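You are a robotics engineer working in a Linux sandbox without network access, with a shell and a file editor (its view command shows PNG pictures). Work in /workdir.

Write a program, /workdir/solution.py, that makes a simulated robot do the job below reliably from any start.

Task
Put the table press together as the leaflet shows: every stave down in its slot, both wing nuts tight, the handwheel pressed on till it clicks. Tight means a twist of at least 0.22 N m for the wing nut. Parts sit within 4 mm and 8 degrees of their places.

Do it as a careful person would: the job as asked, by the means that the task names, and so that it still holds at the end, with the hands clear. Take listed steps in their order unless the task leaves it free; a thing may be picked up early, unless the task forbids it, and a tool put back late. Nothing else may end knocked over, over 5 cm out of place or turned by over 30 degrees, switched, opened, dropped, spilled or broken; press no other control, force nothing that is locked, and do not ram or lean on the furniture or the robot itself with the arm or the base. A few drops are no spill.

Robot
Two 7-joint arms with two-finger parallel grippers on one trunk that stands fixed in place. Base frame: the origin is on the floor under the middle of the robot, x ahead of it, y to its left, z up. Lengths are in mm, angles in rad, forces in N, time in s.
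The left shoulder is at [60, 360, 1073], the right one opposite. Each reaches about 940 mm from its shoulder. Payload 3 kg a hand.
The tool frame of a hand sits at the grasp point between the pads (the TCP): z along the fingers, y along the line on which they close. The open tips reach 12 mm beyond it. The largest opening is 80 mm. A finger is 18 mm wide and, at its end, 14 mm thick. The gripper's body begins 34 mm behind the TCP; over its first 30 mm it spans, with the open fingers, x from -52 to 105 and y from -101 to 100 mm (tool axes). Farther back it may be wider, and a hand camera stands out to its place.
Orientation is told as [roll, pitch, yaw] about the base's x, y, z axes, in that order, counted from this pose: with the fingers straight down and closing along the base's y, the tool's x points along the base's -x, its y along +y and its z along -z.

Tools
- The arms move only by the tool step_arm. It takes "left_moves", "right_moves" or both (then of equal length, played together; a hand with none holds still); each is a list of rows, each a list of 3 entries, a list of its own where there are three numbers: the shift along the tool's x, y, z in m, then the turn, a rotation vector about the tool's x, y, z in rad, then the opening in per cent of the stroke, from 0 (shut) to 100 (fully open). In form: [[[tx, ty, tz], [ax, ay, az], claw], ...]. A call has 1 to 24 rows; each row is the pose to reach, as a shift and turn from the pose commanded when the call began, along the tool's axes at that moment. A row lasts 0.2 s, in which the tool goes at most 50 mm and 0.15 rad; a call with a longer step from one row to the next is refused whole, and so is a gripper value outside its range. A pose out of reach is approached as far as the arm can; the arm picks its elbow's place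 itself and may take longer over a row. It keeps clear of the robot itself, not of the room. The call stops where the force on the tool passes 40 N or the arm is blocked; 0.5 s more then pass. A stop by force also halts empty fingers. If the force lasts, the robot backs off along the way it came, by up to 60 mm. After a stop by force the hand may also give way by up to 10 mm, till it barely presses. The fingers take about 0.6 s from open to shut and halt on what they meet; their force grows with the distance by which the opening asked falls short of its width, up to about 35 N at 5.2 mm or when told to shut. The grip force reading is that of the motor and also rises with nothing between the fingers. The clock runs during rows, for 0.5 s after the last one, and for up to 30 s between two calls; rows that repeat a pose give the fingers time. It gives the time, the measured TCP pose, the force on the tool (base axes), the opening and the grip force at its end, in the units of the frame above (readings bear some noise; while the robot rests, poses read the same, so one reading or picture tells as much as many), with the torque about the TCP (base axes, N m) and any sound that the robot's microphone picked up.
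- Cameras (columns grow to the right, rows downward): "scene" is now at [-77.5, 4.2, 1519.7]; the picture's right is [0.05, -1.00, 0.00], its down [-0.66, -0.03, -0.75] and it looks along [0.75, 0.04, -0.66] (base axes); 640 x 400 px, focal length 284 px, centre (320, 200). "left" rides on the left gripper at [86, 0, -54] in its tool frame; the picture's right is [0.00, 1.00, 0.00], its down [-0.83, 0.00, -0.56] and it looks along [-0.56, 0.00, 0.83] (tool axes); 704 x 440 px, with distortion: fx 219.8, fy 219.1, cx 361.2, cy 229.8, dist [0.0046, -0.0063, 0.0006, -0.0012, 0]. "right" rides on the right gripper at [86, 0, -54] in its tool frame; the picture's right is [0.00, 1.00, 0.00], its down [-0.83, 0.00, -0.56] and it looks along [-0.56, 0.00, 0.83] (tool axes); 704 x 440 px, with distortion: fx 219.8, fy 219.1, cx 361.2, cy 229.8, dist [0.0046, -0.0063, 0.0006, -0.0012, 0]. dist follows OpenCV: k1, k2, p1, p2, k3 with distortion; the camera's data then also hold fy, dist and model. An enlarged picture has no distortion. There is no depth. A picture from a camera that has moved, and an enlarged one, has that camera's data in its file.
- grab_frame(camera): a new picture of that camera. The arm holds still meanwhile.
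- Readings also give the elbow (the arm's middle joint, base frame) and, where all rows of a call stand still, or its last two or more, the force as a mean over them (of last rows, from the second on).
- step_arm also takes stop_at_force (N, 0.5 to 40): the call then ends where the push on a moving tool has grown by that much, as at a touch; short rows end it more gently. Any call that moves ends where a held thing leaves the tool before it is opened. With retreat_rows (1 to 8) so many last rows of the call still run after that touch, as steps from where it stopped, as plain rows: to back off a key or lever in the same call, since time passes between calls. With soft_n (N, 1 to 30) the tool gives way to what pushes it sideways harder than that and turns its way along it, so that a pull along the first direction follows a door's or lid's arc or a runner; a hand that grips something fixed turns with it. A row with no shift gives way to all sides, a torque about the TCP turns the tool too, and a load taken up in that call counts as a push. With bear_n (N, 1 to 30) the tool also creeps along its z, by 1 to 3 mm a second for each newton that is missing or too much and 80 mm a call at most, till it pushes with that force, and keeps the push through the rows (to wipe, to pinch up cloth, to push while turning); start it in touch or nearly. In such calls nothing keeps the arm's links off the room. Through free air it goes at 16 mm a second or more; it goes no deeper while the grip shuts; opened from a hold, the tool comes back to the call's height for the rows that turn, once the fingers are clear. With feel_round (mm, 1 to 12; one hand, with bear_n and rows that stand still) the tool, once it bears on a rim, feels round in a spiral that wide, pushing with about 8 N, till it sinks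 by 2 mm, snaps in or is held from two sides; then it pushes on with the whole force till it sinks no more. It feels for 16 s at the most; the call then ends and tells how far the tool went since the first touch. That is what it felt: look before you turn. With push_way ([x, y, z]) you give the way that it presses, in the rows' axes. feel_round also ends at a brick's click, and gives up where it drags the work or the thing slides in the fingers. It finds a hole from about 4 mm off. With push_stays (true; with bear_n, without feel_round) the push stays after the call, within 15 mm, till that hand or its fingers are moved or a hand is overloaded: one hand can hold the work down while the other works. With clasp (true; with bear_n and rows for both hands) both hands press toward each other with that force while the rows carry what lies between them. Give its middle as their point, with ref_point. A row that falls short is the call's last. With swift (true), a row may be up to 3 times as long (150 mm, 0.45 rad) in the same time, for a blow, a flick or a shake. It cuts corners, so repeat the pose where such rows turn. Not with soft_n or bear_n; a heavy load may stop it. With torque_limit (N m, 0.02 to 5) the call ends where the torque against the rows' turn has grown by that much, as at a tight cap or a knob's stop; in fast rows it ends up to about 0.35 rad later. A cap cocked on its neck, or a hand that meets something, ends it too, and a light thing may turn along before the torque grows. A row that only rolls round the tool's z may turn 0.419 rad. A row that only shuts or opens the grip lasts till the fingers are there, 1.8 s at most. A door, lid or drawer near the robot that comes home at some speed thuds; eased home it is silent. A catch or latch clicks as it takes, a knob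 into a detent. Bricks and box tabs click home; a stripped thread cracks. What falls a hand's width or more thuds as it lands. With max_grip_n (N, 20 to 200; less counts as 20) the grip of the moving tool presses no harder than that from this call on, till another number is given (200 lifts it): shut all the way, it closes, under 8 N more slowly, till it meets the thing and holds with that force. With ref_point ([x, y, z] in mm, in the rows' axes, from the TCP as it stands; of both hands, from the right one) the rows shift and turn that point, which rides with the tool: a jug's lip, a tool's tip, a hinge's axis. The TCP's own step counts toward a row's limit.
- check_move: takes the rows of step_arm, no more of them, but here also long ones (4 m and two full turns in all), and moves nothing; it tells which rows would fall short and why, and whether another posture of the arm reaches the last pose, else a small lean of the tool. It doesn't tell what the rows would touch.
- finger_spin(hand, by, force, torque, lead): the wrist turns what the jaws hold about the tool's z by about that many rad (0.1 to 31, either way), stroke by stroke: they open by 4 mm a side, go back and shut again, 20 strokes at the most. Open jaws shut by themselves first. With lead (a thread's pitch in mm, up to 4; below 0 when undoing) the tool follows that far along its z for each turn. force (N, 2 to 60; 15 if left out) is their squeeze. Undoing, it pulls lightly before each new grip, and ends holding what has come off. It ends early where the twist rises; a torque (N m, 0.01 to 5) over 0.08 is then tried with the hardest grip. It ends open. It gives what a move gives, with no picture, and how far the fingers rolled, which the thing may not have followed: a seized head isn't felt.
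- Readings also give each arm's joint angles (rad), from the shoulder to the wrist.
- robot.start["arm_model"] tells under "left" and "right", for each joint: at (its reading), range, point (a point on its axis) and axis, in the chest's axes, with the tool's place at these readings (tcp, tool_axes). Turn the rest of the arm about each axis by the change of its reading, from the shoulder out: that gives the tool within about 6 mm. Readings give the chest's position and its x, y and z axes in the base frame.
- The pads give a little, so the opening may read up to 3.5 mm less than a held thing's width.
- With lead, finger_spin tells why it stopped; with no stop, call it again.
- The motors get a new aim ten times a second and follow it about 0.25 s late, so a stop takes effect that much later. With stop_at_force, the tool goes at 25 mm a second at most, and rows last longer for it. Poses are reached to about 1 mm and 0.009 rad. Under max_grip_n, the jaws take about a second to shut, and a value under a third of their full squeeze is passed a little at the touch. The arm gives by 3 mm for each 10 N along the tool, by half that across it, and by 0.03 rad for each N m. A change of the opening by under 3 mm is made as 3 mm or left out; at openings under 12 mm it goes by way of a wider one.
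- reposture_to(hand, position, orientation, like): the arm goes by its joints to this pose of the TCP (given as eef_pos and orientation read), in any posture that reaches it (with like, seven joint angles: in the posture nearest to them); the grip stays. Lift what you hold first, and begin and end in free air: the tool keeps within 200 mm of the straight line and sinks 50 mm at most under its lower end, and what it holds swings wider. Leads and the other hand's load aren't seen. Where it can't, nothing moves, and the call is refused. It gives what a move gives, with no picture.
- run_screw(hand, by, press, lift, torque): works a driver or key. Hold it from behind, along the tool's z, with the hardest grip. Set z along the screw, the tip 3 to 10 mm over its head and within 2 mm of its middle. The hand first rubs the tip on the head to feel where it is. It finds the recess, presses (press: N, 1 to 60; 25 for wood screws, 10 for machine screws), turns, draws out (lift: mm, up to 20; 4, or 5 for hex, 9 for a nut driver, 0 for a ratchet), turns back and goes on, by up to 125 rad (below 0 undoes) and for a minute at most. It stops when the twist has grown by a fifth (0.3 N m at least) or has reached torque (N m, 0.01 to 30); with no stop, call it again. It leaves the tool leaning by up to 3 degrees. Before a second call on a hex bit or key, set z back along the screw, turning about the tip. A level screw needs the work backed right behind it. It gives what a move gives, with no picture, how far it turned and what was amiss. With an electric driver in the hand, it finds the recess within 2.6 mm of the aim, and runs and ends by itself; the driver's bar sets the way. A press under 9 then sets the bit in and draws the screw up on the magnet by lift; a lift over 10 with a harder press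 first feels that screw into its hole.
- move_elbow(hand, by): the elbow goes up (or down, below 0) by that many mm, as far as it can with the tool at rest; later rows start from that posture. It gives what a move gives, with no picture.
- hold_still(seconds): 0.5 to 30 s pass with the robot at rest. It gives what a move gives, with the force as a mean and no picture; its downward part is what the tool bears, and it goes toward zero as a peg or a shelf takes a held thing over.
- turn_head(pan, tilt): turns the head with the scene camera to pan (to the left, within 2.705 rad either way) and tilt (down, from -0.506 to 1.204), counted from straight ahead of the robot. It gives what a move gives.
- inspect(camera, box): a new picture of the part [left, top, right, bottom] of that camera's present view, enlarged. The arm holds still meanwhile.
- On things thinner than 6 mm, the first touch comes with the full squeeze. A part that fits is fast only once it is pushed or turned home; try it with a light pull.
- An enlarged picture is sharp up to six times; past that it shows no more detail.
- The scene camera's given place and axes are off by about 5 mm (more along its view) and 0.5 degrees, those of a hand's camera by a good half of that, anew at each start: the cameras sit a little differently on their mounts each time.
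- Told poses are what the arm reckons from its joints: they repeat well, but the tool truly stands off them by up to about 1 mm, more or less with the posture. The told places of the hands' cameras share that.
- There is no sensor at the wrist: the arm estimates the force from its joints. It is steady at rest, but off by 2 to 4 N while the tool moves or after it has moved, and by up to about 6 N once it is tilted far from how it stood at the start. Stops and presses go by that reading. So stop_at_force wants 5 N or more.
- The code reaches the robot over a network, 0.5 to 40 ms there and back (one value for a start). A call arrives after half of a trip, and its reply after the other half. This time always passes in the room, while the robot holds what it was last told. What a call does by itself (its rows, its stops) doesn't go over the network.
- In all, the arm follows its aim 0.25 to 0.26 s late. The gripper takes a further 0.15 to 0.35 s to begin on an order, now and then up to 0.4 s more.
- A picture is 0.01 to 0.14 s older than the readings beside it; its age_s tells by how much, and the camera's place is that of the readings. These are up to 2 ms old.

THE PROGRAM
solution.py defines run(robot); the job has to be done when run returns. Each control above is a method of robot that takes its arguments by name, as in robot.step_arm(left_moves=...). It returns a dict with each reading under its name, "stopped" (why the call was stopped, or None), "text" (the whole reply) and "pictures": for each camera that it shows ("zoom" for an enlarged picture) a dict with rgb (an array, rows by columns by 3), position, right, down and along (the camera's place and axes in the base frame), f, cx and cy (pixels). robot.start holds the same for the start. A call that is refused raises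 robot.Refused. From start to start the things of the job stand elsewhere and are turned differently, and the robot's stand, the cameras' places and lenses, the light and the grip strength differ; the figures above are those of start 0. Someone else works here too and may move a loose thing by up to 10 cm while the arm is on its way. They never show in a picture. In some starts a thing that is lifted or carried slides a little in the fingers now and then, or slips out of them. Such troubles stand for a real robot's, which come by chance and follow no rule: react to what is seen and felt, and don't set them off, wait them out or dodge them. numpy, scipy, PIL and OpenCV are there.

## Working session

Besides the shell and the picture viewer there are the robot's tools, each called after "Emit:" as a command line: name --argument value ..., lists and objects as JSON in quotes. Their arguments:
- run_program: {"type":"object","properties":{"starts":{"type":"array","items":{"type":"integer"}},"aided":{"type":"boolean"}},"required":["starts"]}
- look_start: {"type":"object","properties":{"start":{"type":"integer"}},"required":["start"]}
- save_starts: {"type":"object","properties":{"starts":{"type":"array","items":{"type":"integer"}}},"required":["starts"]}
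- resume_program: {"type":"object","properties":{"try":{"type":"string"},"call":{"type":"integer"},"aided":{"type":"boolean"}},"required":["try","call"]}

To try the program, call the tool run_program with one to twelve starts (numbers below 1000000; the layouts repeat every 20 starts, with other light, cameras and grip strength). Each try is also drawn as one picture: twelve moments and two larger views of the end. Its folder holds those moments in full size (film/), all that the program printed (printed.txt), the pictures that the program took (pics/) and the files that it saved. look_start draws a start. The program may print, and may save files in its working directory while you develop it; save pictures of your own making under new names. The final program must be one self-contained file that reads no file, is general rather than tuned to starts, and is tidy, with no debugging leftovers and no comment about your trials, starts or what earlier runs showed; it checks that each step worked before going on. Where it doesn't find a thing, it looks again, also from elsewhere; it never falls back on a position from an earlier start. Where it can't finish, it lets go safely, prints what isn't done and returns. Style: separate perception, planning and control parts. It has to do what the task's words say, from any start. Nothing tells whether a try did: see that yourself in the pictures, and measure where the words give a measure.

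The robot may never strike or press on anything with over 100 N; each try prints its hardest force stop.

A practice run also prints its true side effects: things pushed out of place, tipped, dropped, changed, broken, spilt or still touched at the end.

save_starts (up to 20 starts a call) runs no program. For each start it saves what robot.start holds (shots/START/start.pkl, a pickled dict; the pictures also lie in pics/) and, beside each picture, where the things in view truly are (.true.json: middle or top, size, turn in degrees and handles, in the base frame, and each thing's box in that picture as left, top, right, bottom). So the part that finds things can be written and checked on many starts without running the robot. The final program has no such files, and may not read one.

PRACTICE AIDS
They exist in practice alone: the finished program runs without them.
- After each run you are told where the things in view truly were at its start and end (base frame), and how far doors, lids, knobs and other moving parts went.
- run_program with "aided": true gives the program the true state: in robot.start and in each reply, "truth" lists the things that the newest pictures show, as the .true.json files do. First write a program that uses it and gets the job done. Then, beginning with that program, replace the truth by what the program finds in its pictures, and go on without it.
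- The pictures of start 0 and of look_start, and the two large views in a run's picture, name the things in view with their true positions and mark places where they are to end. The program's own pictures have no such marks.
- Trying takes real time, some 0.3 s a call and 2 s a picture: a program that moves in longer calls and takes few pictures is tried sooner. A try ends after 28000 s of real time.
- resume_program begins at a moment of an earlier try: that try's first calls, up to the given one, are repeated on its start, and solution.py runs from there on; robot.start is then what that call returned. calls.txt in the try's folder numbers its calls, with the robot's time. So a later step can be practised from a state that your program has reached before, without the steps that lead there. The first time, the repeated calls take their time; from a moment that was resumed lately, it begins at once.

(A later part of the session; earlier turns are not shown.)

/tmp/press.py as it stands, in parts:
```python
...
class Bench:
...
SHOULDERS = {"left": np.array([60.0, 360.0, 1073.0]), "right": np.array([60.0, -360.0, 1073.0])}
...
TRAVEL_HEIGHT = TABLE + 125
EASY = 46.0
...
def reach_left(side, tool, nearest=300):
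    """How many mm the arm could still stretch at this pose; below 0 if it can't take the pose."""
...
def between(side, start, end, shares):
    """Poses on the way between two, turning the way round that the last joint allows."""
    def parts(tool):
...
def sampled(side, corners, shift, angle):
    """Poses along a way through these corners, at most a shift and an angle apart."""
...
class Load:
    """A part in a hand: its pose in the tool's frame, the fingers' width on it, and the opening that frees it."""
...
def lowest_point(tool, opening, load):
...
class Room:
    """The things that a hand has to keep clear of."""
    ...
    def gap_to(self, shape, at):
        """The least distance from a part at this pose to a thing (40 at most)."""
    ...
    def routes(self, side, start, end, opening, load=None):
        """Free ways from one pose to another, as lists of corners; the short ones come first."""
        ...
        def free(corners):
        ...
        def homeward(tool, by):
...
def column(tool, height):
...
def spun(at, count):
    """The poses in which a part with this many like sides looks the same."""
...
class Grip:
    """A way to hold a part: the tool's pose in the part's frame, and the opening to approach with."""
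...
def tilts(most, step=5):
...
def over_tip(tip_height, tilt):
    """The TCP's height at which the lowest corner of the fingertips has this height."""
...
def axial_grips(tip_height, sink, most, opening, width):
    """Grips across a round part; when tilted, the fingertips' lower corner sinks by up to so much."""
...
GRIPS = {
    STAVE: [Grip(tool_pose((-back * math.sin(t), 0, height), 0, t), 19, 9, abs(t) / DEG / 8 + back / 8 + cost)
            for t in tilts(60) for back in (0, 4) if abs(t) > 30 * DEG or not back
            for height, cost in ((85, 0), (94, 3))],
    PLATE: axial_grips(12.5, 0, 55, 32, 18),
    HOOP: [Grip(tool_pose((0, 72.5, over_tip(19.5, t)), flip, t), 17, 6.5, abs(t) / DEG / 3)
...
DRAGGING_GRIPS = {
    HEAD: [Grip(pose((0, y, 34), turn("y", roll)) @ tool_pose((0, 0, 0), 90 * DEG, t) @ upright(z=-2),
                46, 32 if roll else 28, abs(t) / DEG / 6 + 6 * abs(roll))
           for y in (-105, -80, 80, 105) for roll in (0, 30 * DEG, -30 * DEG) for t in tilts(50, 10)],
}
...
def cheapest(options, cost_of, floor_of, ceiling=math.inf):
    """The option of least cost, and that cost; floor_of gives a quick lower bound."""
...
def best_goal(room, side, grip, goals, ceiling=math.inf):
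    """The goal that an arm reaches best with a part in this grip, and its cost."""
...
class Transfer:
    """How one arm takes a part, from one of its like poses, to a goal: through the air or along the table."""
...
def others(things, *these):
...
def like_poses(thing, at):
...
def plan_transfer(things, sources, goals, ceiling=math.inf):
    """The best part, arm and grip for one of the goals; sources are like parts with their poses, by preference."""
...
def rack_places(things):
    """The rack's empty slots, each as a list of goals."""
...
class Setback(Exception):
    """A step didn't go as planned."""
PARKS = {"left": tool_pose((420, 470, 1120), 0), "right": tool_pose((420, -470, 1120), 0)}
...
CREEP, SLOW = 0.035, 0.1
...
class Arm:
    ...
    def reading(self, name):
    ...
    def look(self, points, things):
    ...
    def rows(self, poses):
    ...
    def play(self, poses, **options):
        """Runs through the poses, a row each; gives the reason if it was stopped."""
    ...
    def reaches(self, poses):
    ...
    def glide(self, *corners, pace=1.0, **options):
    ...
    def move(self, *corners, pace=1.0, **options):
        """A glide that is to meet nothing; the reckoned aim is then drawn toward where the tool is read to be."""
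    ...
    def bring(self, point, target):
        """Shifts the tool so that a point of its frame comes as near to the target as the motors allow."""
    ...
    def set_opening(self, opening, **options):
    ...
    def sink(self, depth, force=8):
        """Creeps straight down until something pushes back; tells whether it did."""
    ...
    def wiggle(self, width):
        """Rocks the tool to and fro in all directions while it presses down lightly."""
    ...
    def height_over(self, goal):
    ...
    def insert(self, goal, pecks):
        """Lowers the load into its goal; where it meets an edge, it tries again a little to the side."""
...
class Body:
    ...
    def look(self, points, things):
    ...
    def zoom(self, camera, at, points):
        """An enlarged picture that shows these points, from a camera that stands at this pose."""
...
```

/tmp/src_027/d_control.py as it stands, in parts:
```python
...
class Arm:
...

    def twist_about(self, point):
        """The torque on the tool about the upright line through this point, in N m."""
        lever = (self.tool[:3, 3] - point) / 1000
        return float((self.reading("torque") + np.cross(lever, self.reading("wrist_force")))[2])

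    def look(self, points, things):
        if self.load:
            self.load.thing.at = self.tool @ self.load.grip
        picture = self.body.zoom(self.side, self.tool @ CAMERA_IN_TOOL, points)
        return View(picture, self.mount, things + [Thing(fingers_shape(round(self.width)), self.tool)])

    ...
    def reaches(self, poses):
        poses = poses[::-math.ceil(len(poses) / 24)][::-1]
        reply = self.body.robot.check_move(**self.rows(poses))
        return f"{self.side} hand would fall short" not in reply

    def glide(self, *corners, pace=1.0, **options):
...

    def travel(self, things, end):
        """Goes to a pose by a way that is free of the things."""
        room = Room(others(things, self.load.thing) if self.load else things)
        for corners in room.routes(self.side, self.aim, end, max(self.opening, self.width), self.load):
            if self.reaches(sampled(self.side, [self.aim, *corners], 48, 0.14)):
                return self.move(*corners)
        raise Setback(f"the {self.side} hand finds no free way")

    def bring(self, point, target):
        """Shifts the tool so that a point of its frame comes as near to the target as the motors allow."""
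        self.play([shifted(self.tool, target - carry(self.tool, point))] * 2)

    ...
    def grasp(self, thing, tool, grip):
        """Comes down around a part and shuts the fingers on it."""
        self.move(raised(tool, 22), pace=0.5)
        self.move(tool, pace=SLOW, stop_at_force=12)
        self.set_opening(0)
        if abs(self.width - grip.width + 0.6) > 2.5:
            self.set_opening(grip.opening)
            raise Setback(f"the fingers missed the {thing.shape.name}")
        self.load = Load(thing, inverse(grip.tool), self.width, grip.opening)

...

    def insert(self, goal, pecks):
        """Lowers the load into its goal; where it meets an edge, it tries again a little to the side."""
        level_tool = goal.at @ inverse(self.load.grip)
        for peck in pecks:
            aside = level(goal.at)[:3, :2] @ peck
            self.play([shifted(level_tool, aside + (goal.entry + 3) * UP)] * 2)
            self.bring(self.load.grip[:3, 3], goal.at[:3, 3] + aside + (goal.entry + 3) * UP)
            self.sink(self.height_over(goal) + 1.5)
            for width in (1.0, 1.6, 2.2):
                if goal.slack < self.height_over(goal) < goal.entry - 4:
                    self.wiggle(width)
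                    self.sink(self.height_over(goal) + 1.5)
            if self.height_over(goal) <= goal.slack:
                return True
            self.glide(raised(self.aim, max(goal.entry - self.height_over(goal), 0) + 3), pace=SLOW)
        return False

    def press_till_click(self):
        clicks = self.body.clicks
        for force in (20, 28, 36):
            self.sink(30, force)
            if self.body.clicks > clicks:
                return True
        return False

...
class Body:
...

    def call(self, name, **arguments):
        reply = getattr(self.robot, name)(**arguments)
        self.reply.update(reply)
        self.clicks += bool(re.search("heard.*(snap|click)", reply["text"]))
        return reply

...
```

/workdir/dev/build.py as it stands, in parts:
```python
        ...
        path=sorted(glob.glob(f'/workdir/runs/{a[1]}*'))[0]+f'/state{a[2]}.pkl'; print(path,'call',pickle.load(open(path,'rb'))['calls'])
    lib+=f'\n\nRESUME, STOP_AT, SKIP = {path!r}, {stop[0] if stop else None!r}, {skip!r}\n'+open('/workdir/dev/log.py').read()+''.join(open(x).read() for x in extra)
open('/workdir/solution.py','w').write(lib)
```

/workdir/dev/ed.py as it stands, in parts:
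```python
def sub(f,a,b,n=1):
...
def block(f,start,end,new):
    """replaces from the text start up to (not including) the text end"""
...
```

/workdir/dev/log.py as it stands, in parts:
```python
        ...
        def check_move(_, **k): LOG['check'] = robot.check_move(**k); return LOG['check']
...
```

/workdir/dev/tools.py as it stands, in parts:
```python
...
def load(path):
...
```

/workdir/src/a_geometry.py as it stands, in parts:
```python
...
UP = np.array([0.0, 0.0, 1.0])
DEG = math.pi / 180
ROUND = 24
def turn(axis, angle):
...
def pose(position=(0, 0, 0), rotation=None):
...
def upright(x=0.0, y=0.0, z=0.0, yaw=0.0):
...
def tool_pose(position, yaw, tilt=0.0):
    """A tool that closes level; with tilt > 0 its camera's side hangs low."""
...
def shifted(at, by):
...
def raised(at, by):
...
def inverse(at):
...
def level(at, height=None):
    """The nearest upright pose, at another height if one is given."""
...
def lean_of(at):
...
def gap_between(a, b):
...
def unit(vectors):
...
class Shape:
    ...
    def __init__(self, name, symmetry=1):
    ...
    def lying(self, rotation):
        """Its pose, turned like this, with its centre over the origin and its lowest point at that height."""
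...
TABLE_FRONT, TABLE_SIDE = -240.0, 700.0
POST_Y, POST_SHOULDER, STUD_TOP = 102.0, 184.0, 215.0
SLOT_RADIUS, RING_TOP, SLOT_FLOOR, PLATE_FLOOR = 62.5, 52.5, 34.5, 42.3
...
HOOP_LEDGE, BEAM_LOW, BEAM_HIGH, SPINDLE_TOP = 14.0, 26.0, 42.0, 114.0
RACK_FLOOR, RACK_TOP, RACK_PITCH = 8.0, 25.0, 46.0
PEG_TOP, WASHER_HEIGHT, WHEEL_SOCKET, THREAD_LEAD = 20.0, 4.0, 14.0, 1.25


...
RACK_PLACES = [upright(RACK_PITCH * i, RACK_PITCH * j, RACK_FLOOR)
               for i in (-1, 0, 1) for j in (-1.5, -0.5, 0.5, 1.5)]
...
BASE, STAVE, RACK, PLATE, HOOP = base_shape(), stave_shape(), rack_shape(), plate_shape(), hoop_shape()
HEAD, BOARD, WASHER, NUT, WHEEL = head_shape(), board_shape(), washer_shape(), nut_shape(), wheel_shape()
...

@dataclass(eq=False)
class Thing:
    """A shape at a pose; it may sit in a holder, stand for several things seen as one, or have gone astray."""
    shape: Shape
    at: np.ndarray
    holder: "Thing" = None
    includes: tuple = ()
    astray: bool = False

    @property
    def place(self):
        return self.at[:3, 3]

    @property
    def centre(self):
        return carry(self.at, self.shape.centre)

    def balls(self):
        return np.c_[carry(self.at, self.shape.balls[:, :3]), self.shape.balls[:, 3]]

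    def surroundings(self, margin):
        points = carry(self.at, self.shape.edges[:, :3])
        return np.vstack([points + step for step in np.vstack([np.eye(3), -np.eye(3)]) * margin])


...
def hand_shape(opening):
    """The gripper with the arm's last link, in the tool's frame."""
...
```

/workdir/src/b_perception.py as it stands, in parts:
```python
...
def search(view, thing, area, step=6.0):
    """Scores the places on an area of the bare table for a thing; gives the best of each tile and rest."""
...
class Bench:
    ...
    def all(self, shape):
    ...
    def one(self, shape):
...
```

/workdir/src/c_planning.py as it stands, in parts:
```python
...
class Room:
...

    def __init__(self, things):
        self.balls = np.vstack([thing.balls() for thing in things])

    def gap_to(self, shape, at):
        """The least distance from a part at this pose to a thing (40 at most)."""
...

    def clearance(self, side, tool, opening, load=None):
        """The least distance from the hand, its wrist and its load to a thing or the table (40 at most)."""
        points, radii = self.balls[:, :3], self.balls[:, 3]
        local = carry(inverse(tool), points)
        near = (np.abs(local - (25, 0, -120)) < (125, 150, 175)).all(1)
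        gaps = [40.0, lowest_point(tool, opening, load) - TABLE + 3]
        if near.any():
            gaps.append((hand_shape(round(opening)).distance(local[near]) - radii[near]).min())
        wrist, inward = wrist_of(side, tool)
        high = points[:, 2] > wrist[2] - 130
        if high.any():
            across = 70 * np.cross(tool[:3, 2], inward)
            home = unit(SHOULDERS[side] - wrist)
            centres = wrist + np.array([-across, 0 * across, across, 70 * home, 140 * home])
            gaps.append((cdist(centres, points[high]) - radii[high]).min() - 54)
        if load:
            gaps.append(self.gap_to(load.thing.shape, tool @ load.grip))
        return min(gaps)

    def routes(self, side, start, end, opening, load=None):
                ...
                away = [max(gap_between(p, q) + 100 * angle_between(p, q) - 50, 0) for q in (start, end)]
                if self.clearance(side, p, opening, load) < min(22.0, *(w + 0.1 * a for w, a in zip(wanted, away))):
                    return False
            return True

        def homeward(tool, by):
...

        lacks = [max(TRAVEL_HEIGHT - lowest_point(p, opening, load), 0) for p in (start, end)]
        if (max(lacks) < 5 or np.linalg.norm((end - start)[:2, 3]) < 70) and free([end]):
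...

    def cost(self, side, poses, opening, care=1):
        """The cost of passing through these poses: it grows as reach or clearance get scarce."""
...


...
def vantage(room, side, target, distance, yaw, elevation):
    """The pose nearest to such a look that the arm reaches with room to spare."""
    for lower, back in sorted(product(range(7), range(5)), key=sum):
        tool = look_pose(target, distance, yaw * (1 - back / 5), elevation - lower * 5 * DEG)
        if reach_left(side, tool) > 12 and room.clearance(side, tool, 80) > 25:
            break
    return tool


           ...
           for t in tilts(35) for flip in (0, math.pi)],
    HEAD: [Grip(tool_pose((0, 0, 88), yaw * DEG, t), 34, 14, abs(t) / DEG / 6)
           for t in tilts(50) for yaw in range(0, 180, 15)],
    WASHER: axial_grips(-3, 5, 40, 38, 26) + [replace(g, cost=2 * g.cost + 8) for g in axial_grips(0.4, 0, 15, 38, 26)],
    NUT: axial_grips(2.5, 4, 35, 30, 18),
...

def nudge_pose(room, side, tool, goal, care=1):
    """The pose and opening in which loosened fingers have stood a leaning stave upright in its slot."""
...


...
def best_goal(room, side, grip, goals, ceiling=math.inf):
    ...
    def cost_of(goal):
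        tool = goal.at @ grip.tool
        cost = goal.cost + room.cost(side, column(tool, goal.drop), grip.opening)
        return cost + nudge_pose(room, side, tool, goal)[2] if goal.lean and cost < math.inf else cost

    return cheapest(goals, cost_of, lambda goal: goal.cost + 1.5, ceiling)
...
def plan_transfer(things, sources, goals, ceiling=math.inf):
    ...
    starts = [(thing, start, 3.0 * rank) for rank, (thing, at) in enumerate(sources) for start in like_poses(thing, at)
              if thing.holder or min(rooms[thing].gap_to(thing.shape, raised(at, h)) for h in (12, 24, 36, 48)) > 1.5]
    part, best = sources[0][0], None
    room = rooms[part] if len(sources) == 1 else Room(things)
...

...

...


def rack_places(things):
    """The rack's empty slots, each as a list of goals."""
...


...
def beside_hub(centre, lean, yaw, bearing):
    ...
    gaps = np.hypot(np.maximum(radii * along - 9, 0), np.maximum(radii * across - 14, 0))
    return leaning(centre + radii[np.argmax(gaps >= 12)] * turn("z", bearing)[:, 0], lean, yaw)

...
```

```bash
cd /workdir && cat > /tmp/e1.py <<'EOF'
import sys; sys.path.insert(0,'/workdir/dev')
from ed import *
sub('a','''    def balls(self):
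        return np.c_''','''    @property
    def toppled(self):
        return lean_of(self.at) > 6 * DEG

    def balls(self):
        return np.c_''')
sub('a','''PEG_TOP, WASHER_HEIGHT, WHEEL_SOCKET, THREAD_LEAD = 20.0, 4.0, 14.0, 1.25
''','''PEG_TOP, WASHER_HEIGHT, WHEEL_SOCKET = 20.0, 4.0, 14.0
THREAD_LEAD, THREAD_LENGTH = 1.25, 7.0
''')
sub('c','''    def __init__(self, things):
        self.balls = np.vstack([thing.balls() for thing in things])
''','''    def __init__(self, things):
        self.balls = np.vstack([thing.balls() for thing in things])
        self.front = things[0].place[0] + TABLE_FRONT
''')
sub('c','''    def clearance(self, side, tool''','''    def lets_rise(self, shape, at):
        """Whether a part can be lifted straight up from this pose."""
        least = min(1.5, self.gap_to(shape, at) - 2)
        return all(self.gap_to(shape, raised(at, height)) > least for height in (12, 24, 36, 48))

    def clearance(self, side, tool''')
block('c','''        lacks = [max(TRAVEL_HEIGHT''','''    def cost(self''','''        def overhangs(corners):
            return bool(load) and min((p @ load.grip)[0, 3] for p in corners) < min(self.front + 40, start[0, 3], end[0, 3])

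        lacks = [max(TRAVEL_HEIGHT - lowest_point(p, opening, load), 0) for p in (start, end)]
        if (max(lacks) < 5 or np.linalg.norm((end - start)[:2, 3]) < 70) and free([end]):
            yield [end]
        top, ways = max(start[2, 3] + lacks[0], end[2, 3] + lacks[1]), []
        for rise, back in sorted(product((0, 40, 85, 140), (0, 50, 120, 200)), key=sum):
            first, last = (raised(p, top + rise - p[2, 3]) for p in (start, end))
            ways.append([first, homeward(between(side, first, last, [0.5])[0], back), last, end])
            if back:
                ways += [[homeward(first, back), homeward(last, back), end],
                         [first, homeward(first, back), homeward(last, back), last, end],
                         [first, shifted(first, (-back, 0, 0)), shifted(last, (-back, 0, 0)), last, end]]
        yield from filter(free, sorted(ways, key=overhangs))

''')
sub('c','''            return bool(load) and min((p @ load.grip)[0, 3] for p in corners) < min(self.front + 40, start[0, 3], end[0, 3])
''','''            return bool(load) and min(p[0, 3] for p in corners) < min(self.front + 40, start[0, 3], end[0, 3]) - 1
''')
sub('c','''        if reach_left(side, tool) > 12 and room.clearance(side, tool, 80) > 25:
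            break
    return tool
''','''        if reach_left(side, tool) > 12 and room.clearance(side, tool, 80) > 25:
            return tool
    return None
''')
sub('c','''arm reaches with room to spare."""''','''arm reaches with room to spare, if there is one."""''')
sub('c','''yaw * DEG, t), 34, 14, abs(t) / DEG / 6)
''','''yaw * DEG, t), 34, 14, abs(t) / DEG / 6 + 4 * math.sin(yaw * DEG) ** 2)
''')
sub('c','axial_grips(0.4, 0, 15, 38, 26)','axial_grips(0.4, 0, 35, 38, 26)')
block('c','''

@dataclass
class Goal:''','''def nudge_pose''','''# Where a toppled part can be pinched: a frame whose y is the line of closing, the width there, and a cost.
PINCHES = {
    STAVE: [(upright(z=z, yaw=yaw * DEG), width, (88 - z) / 8) for z in (88, 70, 50) for yaw, width in ((0, 9), (90, 25))],
    PLATE: [(upright(z=20), 18, 0)],
    HOOP: [(upright(0, 72.5, 27, yaw * DEG), 6.5, 0) for yaw in (0, 180)],
    HEAD: [(upright(z=88, yaw=yaw * DEG), 14, 0) for yaw in (0, 90)],
    WASHER: [(upright(z=2), 26, 0)],
    NUT: [(upright(z=8), 18, 0), (upright(z=15, yaw=90 * DEG), 46, 2)],
    WHEEL: [(upright(z=21), 26, 0)],
}


@dataclass
class Goal:
    """The pose in which a part is let go, and the one in which it then comes to rest.

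    It comes straight down from the height drop, may meet an edge from the height entry on,
    and is in once it is no higher than slack.  A leaning stave has a slot's mouth.
    """
    at: np.ndarray
    rest: np.ndarray
    drop: float = 40.0
    entry: float = 0.0
    slack: float = 3.0
    cost: float = 0.0
    mouth: np.ndarray = None
    lean: float = 0.0

    def moved(self, change):
        return replace(self, at=change @ self.at, mouth=change @ self.mouth if self.lean else None)


def stave_goals(seat, depth):
    """Upright and home; or, for more reach, leaning with only its foot in the slot."""
    mouth = raised(seat, depth)
    goals = [Goal(at, seat, 120, depth, 4) for at in spun(seat, 2)]
    for lean in np.outer((-1, 1), np.arange(9, 28, 3) * DEG).ravel():
        leaning = mouth @ pose((0, 0, -3), turn("x", -lean))
        goals += [Goal(at, seat, 100, 5, 2.3, 4 + abs(lean) / DEG / 3, mouth, lean) for at in spun(leaning, 2)]
    return goals


def goals_for(shape, seat):
    """The ways to put a part into its seat in the press."""
    if shape is STAVE:
        return stave_goals(seat, RING_TOP - SLOT_FLOOR)
    above, drop, entry, slack = {
        PLATE: (0, 60, RING_TOP - PLATE_FLOOR, 3.5), HOOP: (0, 60, HOOP_LEDGE, 3.5),
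        HEAD: (0, 60, STUD_TOP - POST_SHOULDER, 3), WASHER: (5, 40, 10, 5),
        NUT: (THREAD_LENGTH, 30, 6, 4.2), WHEEL: (0, 45, WHEEL_SOCKET, WHEEL_SOCKET - 4)}[shape]
    return [Goal(raised(at, above), at, drop, entry, slack) for at in spun(seat, 2 if shape is HEAD else ROUND)]


''')
sub('c','''        tool = goal.at @ grip.tool
        cost = goal.cost + room.cost''','''        tool = goal.at @ grip.tool
        if tool[2, 2] > -0.4 or goal.lean and (abs(grip.tool[1, 1]) < 0.9 or grip.tool[2, 3] < 78):
            return math.inf
        cost = goal.cost + room.cost''')
sub('c','''              if thing.holder or min(rooms[thing].gap_to(thing.shape, raised(at, h)) for h in (12, 24, 36, 48)) > 1.5]
''','''              if thing.holder or rooms[thing].lets_rise(thing.shape, at)]
''')
block('c','def rack_places(things):','LEANS = ','''def empty_slots(things):
    rack = next(other for other in things if other.shape is RACK)
    seats = [rack.at @ place for place in RACK_PLACES]
    return [seat for seat in seats if all(gap_between(seat, other.at) > 20 for other in things if other.shape is STAVE)]


def free_spots(things, thing):
    """Places on the table where a part may stay for a while, the handiest first."""
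    base, room = things[0], Room(others(things, thing))
    probe = max(thing.shape, PLATE, key=lambda shape: shape.radius)
    spots = [level(base.at @ upright(x, y)) for x in np.arange(TABLE_FRONT + probe.radius + 12, 40, 20)
             for y in np.arange(-TABLE_SIDE / 2, TABLE_SIDE / 2, 20)]
    spots = [at for at in spots if min(room.gap_to(probe, raised(at, h)) for h in (0, 25)) > 18]
    spots.sort(key=lambda at: np.linalg.norm(at[:2, 3] - base.place[:2] + (170, 0)) - 4 * room.gap_to(probe, at))
    chosen = []
    for at in spots:
        if all(gap_between(at, other) > 60 for other in chosen):
            chosen.append(at)
    return chosen[:10]


def standing_places(things, thing):
    """Places where a part may stand for a while, each as a list of goals."""
    if thing.shape is STAVE:
        return [stave_goals(seat, RACK_TOP - RACK_FLOOR) for seat in empty_slots(things)]
    return [[Goal(at, at) for at in like_poses(thing, spot @ upright(yaw=yaw))] for spot in free_spots(things, thing)
            for yaw in ((0, 0.6, -0.6, math.pi / 2) if thing.shape.symmetry == 2 else (0,))]


def righting_goals(things, thing):
    """Goals that leave a part upright; on the table, it may be let go aslant and drop onto its foot."""
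    if thing.shape is STAVE:
        return sum(standing_places(things, thing), [])
    goals = []
    for (rank, spot), axis, slant in product(enumerate(free_spots(things, thing)[:5]),
                                             "xy" if thing.shape.symmetry == 2 else "y", tilts(36, 12)):
        aslant = thing.shape.lying(turn(axis, slant))
        goals += [Goal(at @ aslant, at, cost=2 * rank + abs(slant) / DEG / 3) for at in spun(spot, 12)]
    return goals


def plan_relay(things, thing, goals, ceiling):
    """The first of two transfers that bring a part to a goal by way of a free place."""
    for place in standing_places(things, thing):
        first = plan_transfer(things, [(thing, thing.at)], place, EASY)
        if first and plan_transfer(things, [(thing, place[0].at)], goals, ceiling):
            return first
    return None


def pinch_holds(room, thing, at):
    """The arms, grips and like poses by which a part can be pinched from above, however it lies.

    The costs bear a little chance, so that a second attempt isn't the same as the first.
    """
    alone, starts, holds = Room([Thing(thing.shape, at)]), like_poses(thing, at), []
    if thing.shape is STAVE:
        starts += like_poses(thing, at @ pose(2 * STAVE.centre, turn("x", math.pi)))
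    for start, (pinch, width, cost) in product(starts, PINCHES[thing.shape]):
        across = start[:3, :3] @ pinch[:3, 1]
        along = unit(np.cross(across, UP))
        frame = pose((start @ pinch)[:3, 3], np.c_[along, across, np.cross(along, across)])
        for side, tilt in product(SHOULDERS, tilts(45) if abs(across[2]) < 0.55 else ()):
            for depth, margin in product((8, 4, 2), (14, 7)):
                tool = frame @ tool_pose((0, 0, over_tip(-depth, tilt)), 0, tilt)
                taking = room.cost(side, column(tool, 45), width + margin)
                if taking < math.inf and min(alone.gap_to(hand_shape(round(width + margin)), p)
                                             for p in column(tool, 45)) > 1:
                    taking += cost + abs(tilt) / DEG / 8 + 12 * abs(across[2]) - depth / 2 + 4 * np.random.random()
                    holds.append((side, Grip(inverse(start) @ tool, width + margin, width, taking + 4), start))
                    break
    return holds


def plan_pinch(things, thing, at, *choices):
    """The best transfer of a toppled part from this pose, to the first of these lists of goals that allows one."""
    room = Room(others(things, thing))
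    holds = pinch_holds(room, thing, at) if room.lets_rise(thing.shape, at) else []
    for goals in choices:
        best, ceiling = None, math.inf
        for side, grip, start in sorted(holds, key=lambda hold: hold[1].cost):
            goal, cost = best_goal(room, side, grip, goals, ceiling - grip.cost)
            if grip.cost + cost < ceiling:
                ceiling = grip.cost + cost
                best = Transfer(side, thing, start, grip, goal, goals, ceiling)
        if best:
            return best
    return None


def plan_rescue(things, thing, goals):
    """The next transfer for a toppled part: to its goal, onto its foot, or to where it lies more handily."""
    righting = righting_goals(things, thing)
    best = plan_pinch(things, thing, thing.at, goals if thing.shape.symmetry == ROUND else [], righting)
    if best or thing.shape not in (STAVE, NUT):
        return best
    flat = [spot @ upright(yaw=yaw * DEG) @ thing.shape.lying(turn("x", 90 * DEG))
            for spot in free_spots(things, thing)[:5] for yaw in range(0, 360, 45)]
    handy = ([Goal(like, like) for like in like_poses(thing, at)] for at in flat if plan_pinch(things, thing, at, righting))
    return plan_pinch(things, thing, thing.at, handy)


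def plan_drag(things, thing, goals):
    """A straight pull along the table to where a part can be picked up."""
    def of_use(at):
        if thing.toppled:
            return room.lets_rise(thing.shape, at) and room.gap_to(thing.shape, at) > 12
        return plan_transfer(things, [(thing, at)], goals, EASY)

    room = Room(others(things, thing))
    least = min(4.0, room.gap_to(thing.shape, thing.at) - 1)
    grips = GRIPS[thing.shape] + DRAGGING_GRIPS.get(thing.shape, [])
    holds = pinch_holds(room, thing, thing.at) if thing.toppled else [
        (side, grip, start) for side, grip, start in product(SHOULDERS, grips, like_poses(thing, thing.at))
        if room.cost(side, column(start @ grip.tool, 45), grip.opening) < math.inf]
    for length, heading in product((40, 80, 120, 160) if holds else (), (180, 210, 150, 240, 120, 270, 90)):
        shifts = np.outer(np.linspace(0, length, length // 20 + 1), turn("z", heading * DEG)[:, 0])
        end = shifted(thing.at, shifts[-1])
        if (Thing(thing.shape, end).balls()[:, 0].min() < room.front + 15
                or min(room.gap_to(thing.shape, shifted(thing.at, s)) for s in shifts) < least or not of_use(end)):
            continue

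        def cost_of(hold):
            side, grip, start = hold
            poses = [shifted(start @ grip.tool, s) for s in shifts]
            return grip.cost + room.cost(side, poses + column(poses[-1], 45), grip.opening)

        hold, cost = cheapest(holds, cost_of, lambda hold: hold[1].cost + 1.5)
        if hold:
            side, grip, start = hold
            return Transfer(side, thing, start, grip, Goal(shifted(start, shifts[-1]), end), [], cost, dragged=True)
    return None


def plan_clearing(things, thing, goals):
    """A transfer that takes away a loose neighbour which keeps a part from being dragged out."""
    loose = [other for other in others(things, thing) if other.shape in GRIPS and not other.holder]
    for other in sorted(loose, key=lambda other: gap_between(other.at, thing.at))[:2]:
        drag = plan_drag(others(things, other), thing, goals)
        if drag:
            for place in standing_places(things + [Thing(thing.shape, drag.goal.rest)], other):
                first = plan_transfer(things, [(other, other.at)], place)
                if first:
                    return first
    return None


def plan_next(things, parts, goals):
    """The next transfer on the way to bringing one of these like parts to one of the goals."""
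    if parts[0].toppled:
        best = plan_rescue(things, parts[0], goals)
    else:
        best = plan_transfer(things, [(part, part.at) for part in parts], goals)
        for part in parts[:2] if not best or best.cost >= EASY else ():
            first = plan_relay(things, part, goals, min(EASY, best.cost - 8) if best else math.inf)
            if first:
                return first
    if best or parts[0].holder:
        return best
    return (plan_drag(things, parts[0], goals) or plan_clearing(things, parts[0], goals)
            or plan_pinch(things, parts[0], parts[0].at, [righting_goals(things, parts[0])]))


''')
sub('c','''def plan_pinch(things, thing, at, *choices):''','''def plan_pinch(things, thing, at, choices):''')
sub('c','''    for goals in choices:
        best, ceiling''','''    for goals in choices if holds else ():
        best, ceiling''')
sub('c','''goals if thing.shape.symmetry == ROUND else [], righting)''','''[goals, righting] if thing.shape.symmetry == ROUND else [righting])''')
sub('c','''    handy = ([Goal(like, like) for like in like_poses(thing, at)] for at in flat if plan_pinch(things, thing, at, righting))
''','''    handy = ([Goal(like, like) for like in like_poses(thing, at)]
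             for at in flat if plan_pinch(things, thing, at, [righting]))
''')
sub('c','gaps >= 12','gaps >= 14')

# ---- control
sub('d','''PECKS = ''','''READY = {"left": tool_pose((620, 430, 1100), 0), "right": tool_pose((620, -430, 1100), 0)}
USUAL_JOINTS = [0.0, 0.1, 0.0, 1.7, 0.0, 1.4, 0.0]
PECKS = ''')
sub('d','''    def twist_about(self, point):''','''    @property
    def parked(self):
        return gap_between(self.aim, PARKS[self.side]) < 20

    @property
    def contorted(self):
        joints = self.reading("joint angles")
        return abs(joints[0]) > 1.5 or abs(joints[2]) > 1.7

    def twist_about(self, point):''')
sub('d','''        reply = self.body.robot.check_move(**self.rows(poses))
        return f"{self.side} hand would fall short" not in reply
''','''        return f"{self.side} hand would fall short" not in self.body.ask("check_move", **self.rows(poses))
''')
block('d','''    def travel(self, things, end):''','''    def bring(self''','''    def follow_route(self, things, end):
        """Goes to a pose by a way that is free of the things; tells whether there was one."""
        room = Room(others(things, self.load.thing) if self.load else things)
        for corners in room.routes(self.side, self.aim, end, max(self.opening, self.width), self.load):
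            if self.reaches(sampled(self.side, [self.aim, *corners], 48, 0.14)):
                self.move(*corners)
                return True
        return False

    def get_ready(self, things):
        """Takes the arm's usual posture, high over its own side of the table."""
        if self.parked or self.follow_route(things, READY[self.side]):
            self.body.call("reposture_to", hand=self.side, position=READY[self.side][:3, 3].tolist(),
                           orientation=[0, 0, 0], like=USUAL_JOINTS)
            self.aim = self.tool

    def travel(self, things, end):
        if self.parked:
            self.get_ready(things)
        if not self.follow_route(things, end):
            self.get_ready(things)
            if not self.follow_route(things, end):
                raise Setback(f"the {self.side} hand finds no free way")

''')
block('d','''        self.move(raised(tool, 22), pace=0.5)''','''        self.load = Load(''','''        if self.glide(tool, pace=SLOW, stop_at_force=12) and gap_between(self.tool, tool) > 3.5:
            raise Setback(f"the fingers met something beside the {thing.shape.name}")
        self.set_opening(0)
        if abs(self.width - grip.width + 0.6) > 2.5:
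            self.set_opening(grip.opening)
            raise Setback(f"the fingers missed the {thing.shape.name}")
''')
block('d','''    def insert(self, goal, pecks):''','''    def press_till_click''','''    def insert(self, goal, pecks):
        """Lowers the load into its goal; where it meets an edge, it tries again a little to the side."""
        home = goal.at @ inverse(self.load.grip)
        across = unit(home[:3, 1] * (1, 1, 0))
        for peck in pecks:
            aside = peck @ (np.cross(across, UP), across) + (goal.entry + 3) * UP
            self.play([shifted(home, aside)] * 2)
            self.bring(self.load.grip[:3, 3], goal.at[:3, 3] + aside)
            self.sink(self.height_over(goal) + 7)
            if self.load.thing.shape is NUT and self.height_over(goal) > goal.slack / 2:
                self.play([self.aim] * 2, bear_n=8, feel_round=4, push_way=(-UP @ self.aim[:3, :3]).tolist())
                self.aim = self.tool
            for width in (1.0, 1.6, 2.2):
                if goal.slack < self.height_over(goal) < goal.entry - 4:
                    self.wiggle(width)
                    self.sink(self.height_over(goal) + 7)
            if self.height_over(goal) <= max(goal.slack, goal.entry / 2):
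                return True
            self.glide(raised(self.aim, max(goal.entry - self.height_over(goal), 0) + 3), pace=SLOW)
        return False

''')
block('d','''    def call(self, name''','''    def look(self, points, things):
        picture = self.zoom("scene"''','''    def ask(self, name, **arguments):
        try:
            return getattr(self.robot, name)(**arguments)
        except self.robot.Refused as refusal:
            raise Setback(f"{name} was refused ({refusal})") from refusal

    def call(self, name, **arguments):
        reply = self.ask(name, **arguments)
        self.reply.update(reply)
        self.clicks += bool(re.search("snap|click", str(reply.get("heard"))))
        return reply

    def use(self, side, things):
        """Gives that arm in a good posture, with the other one out of the way."""
        for arm in self.arms.values():
            if arm.side != side and not arm.parked:
                arm.travel(things, PARKS[arm.side])
        if side and self.arms[side].contorted:
            self.arms[side].get_ready(things)
        return self.arms.get(side)

''')
EOF
python3 /tmp/e1.py && python3 dev/build.py - && python3 -c "
import sys; sys.path.insert(0,'/tmp'); import press"; grep -h "heard" runs/028_start9/printed.txt | cut -c1-400
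```

```text
[366] {'stopped': "stopped in row 11 (left hand): the force on the tool changed by as much as was asked; the commanded pose now lies on the row's line, as far along as the tool got", 'clock': 501.1, 'chest position': [0.1, -0.2, 1073.0], 'chest axes': [[1.0, 0.0, -0.0002], [0.0, 1.0, 0.0], [0.0002, 0.0, 1.0]], 'head pan, tilt': [0.077, 0.738], 'heard': 'snap'}
[366] STOP stopped in row 11 (left hand): the force on the tool changed by as muc ['heard: snap'] F [ 5.6 -2.2 -0.9] p [ 788.3   50.9 1024.5] w 25.2
```

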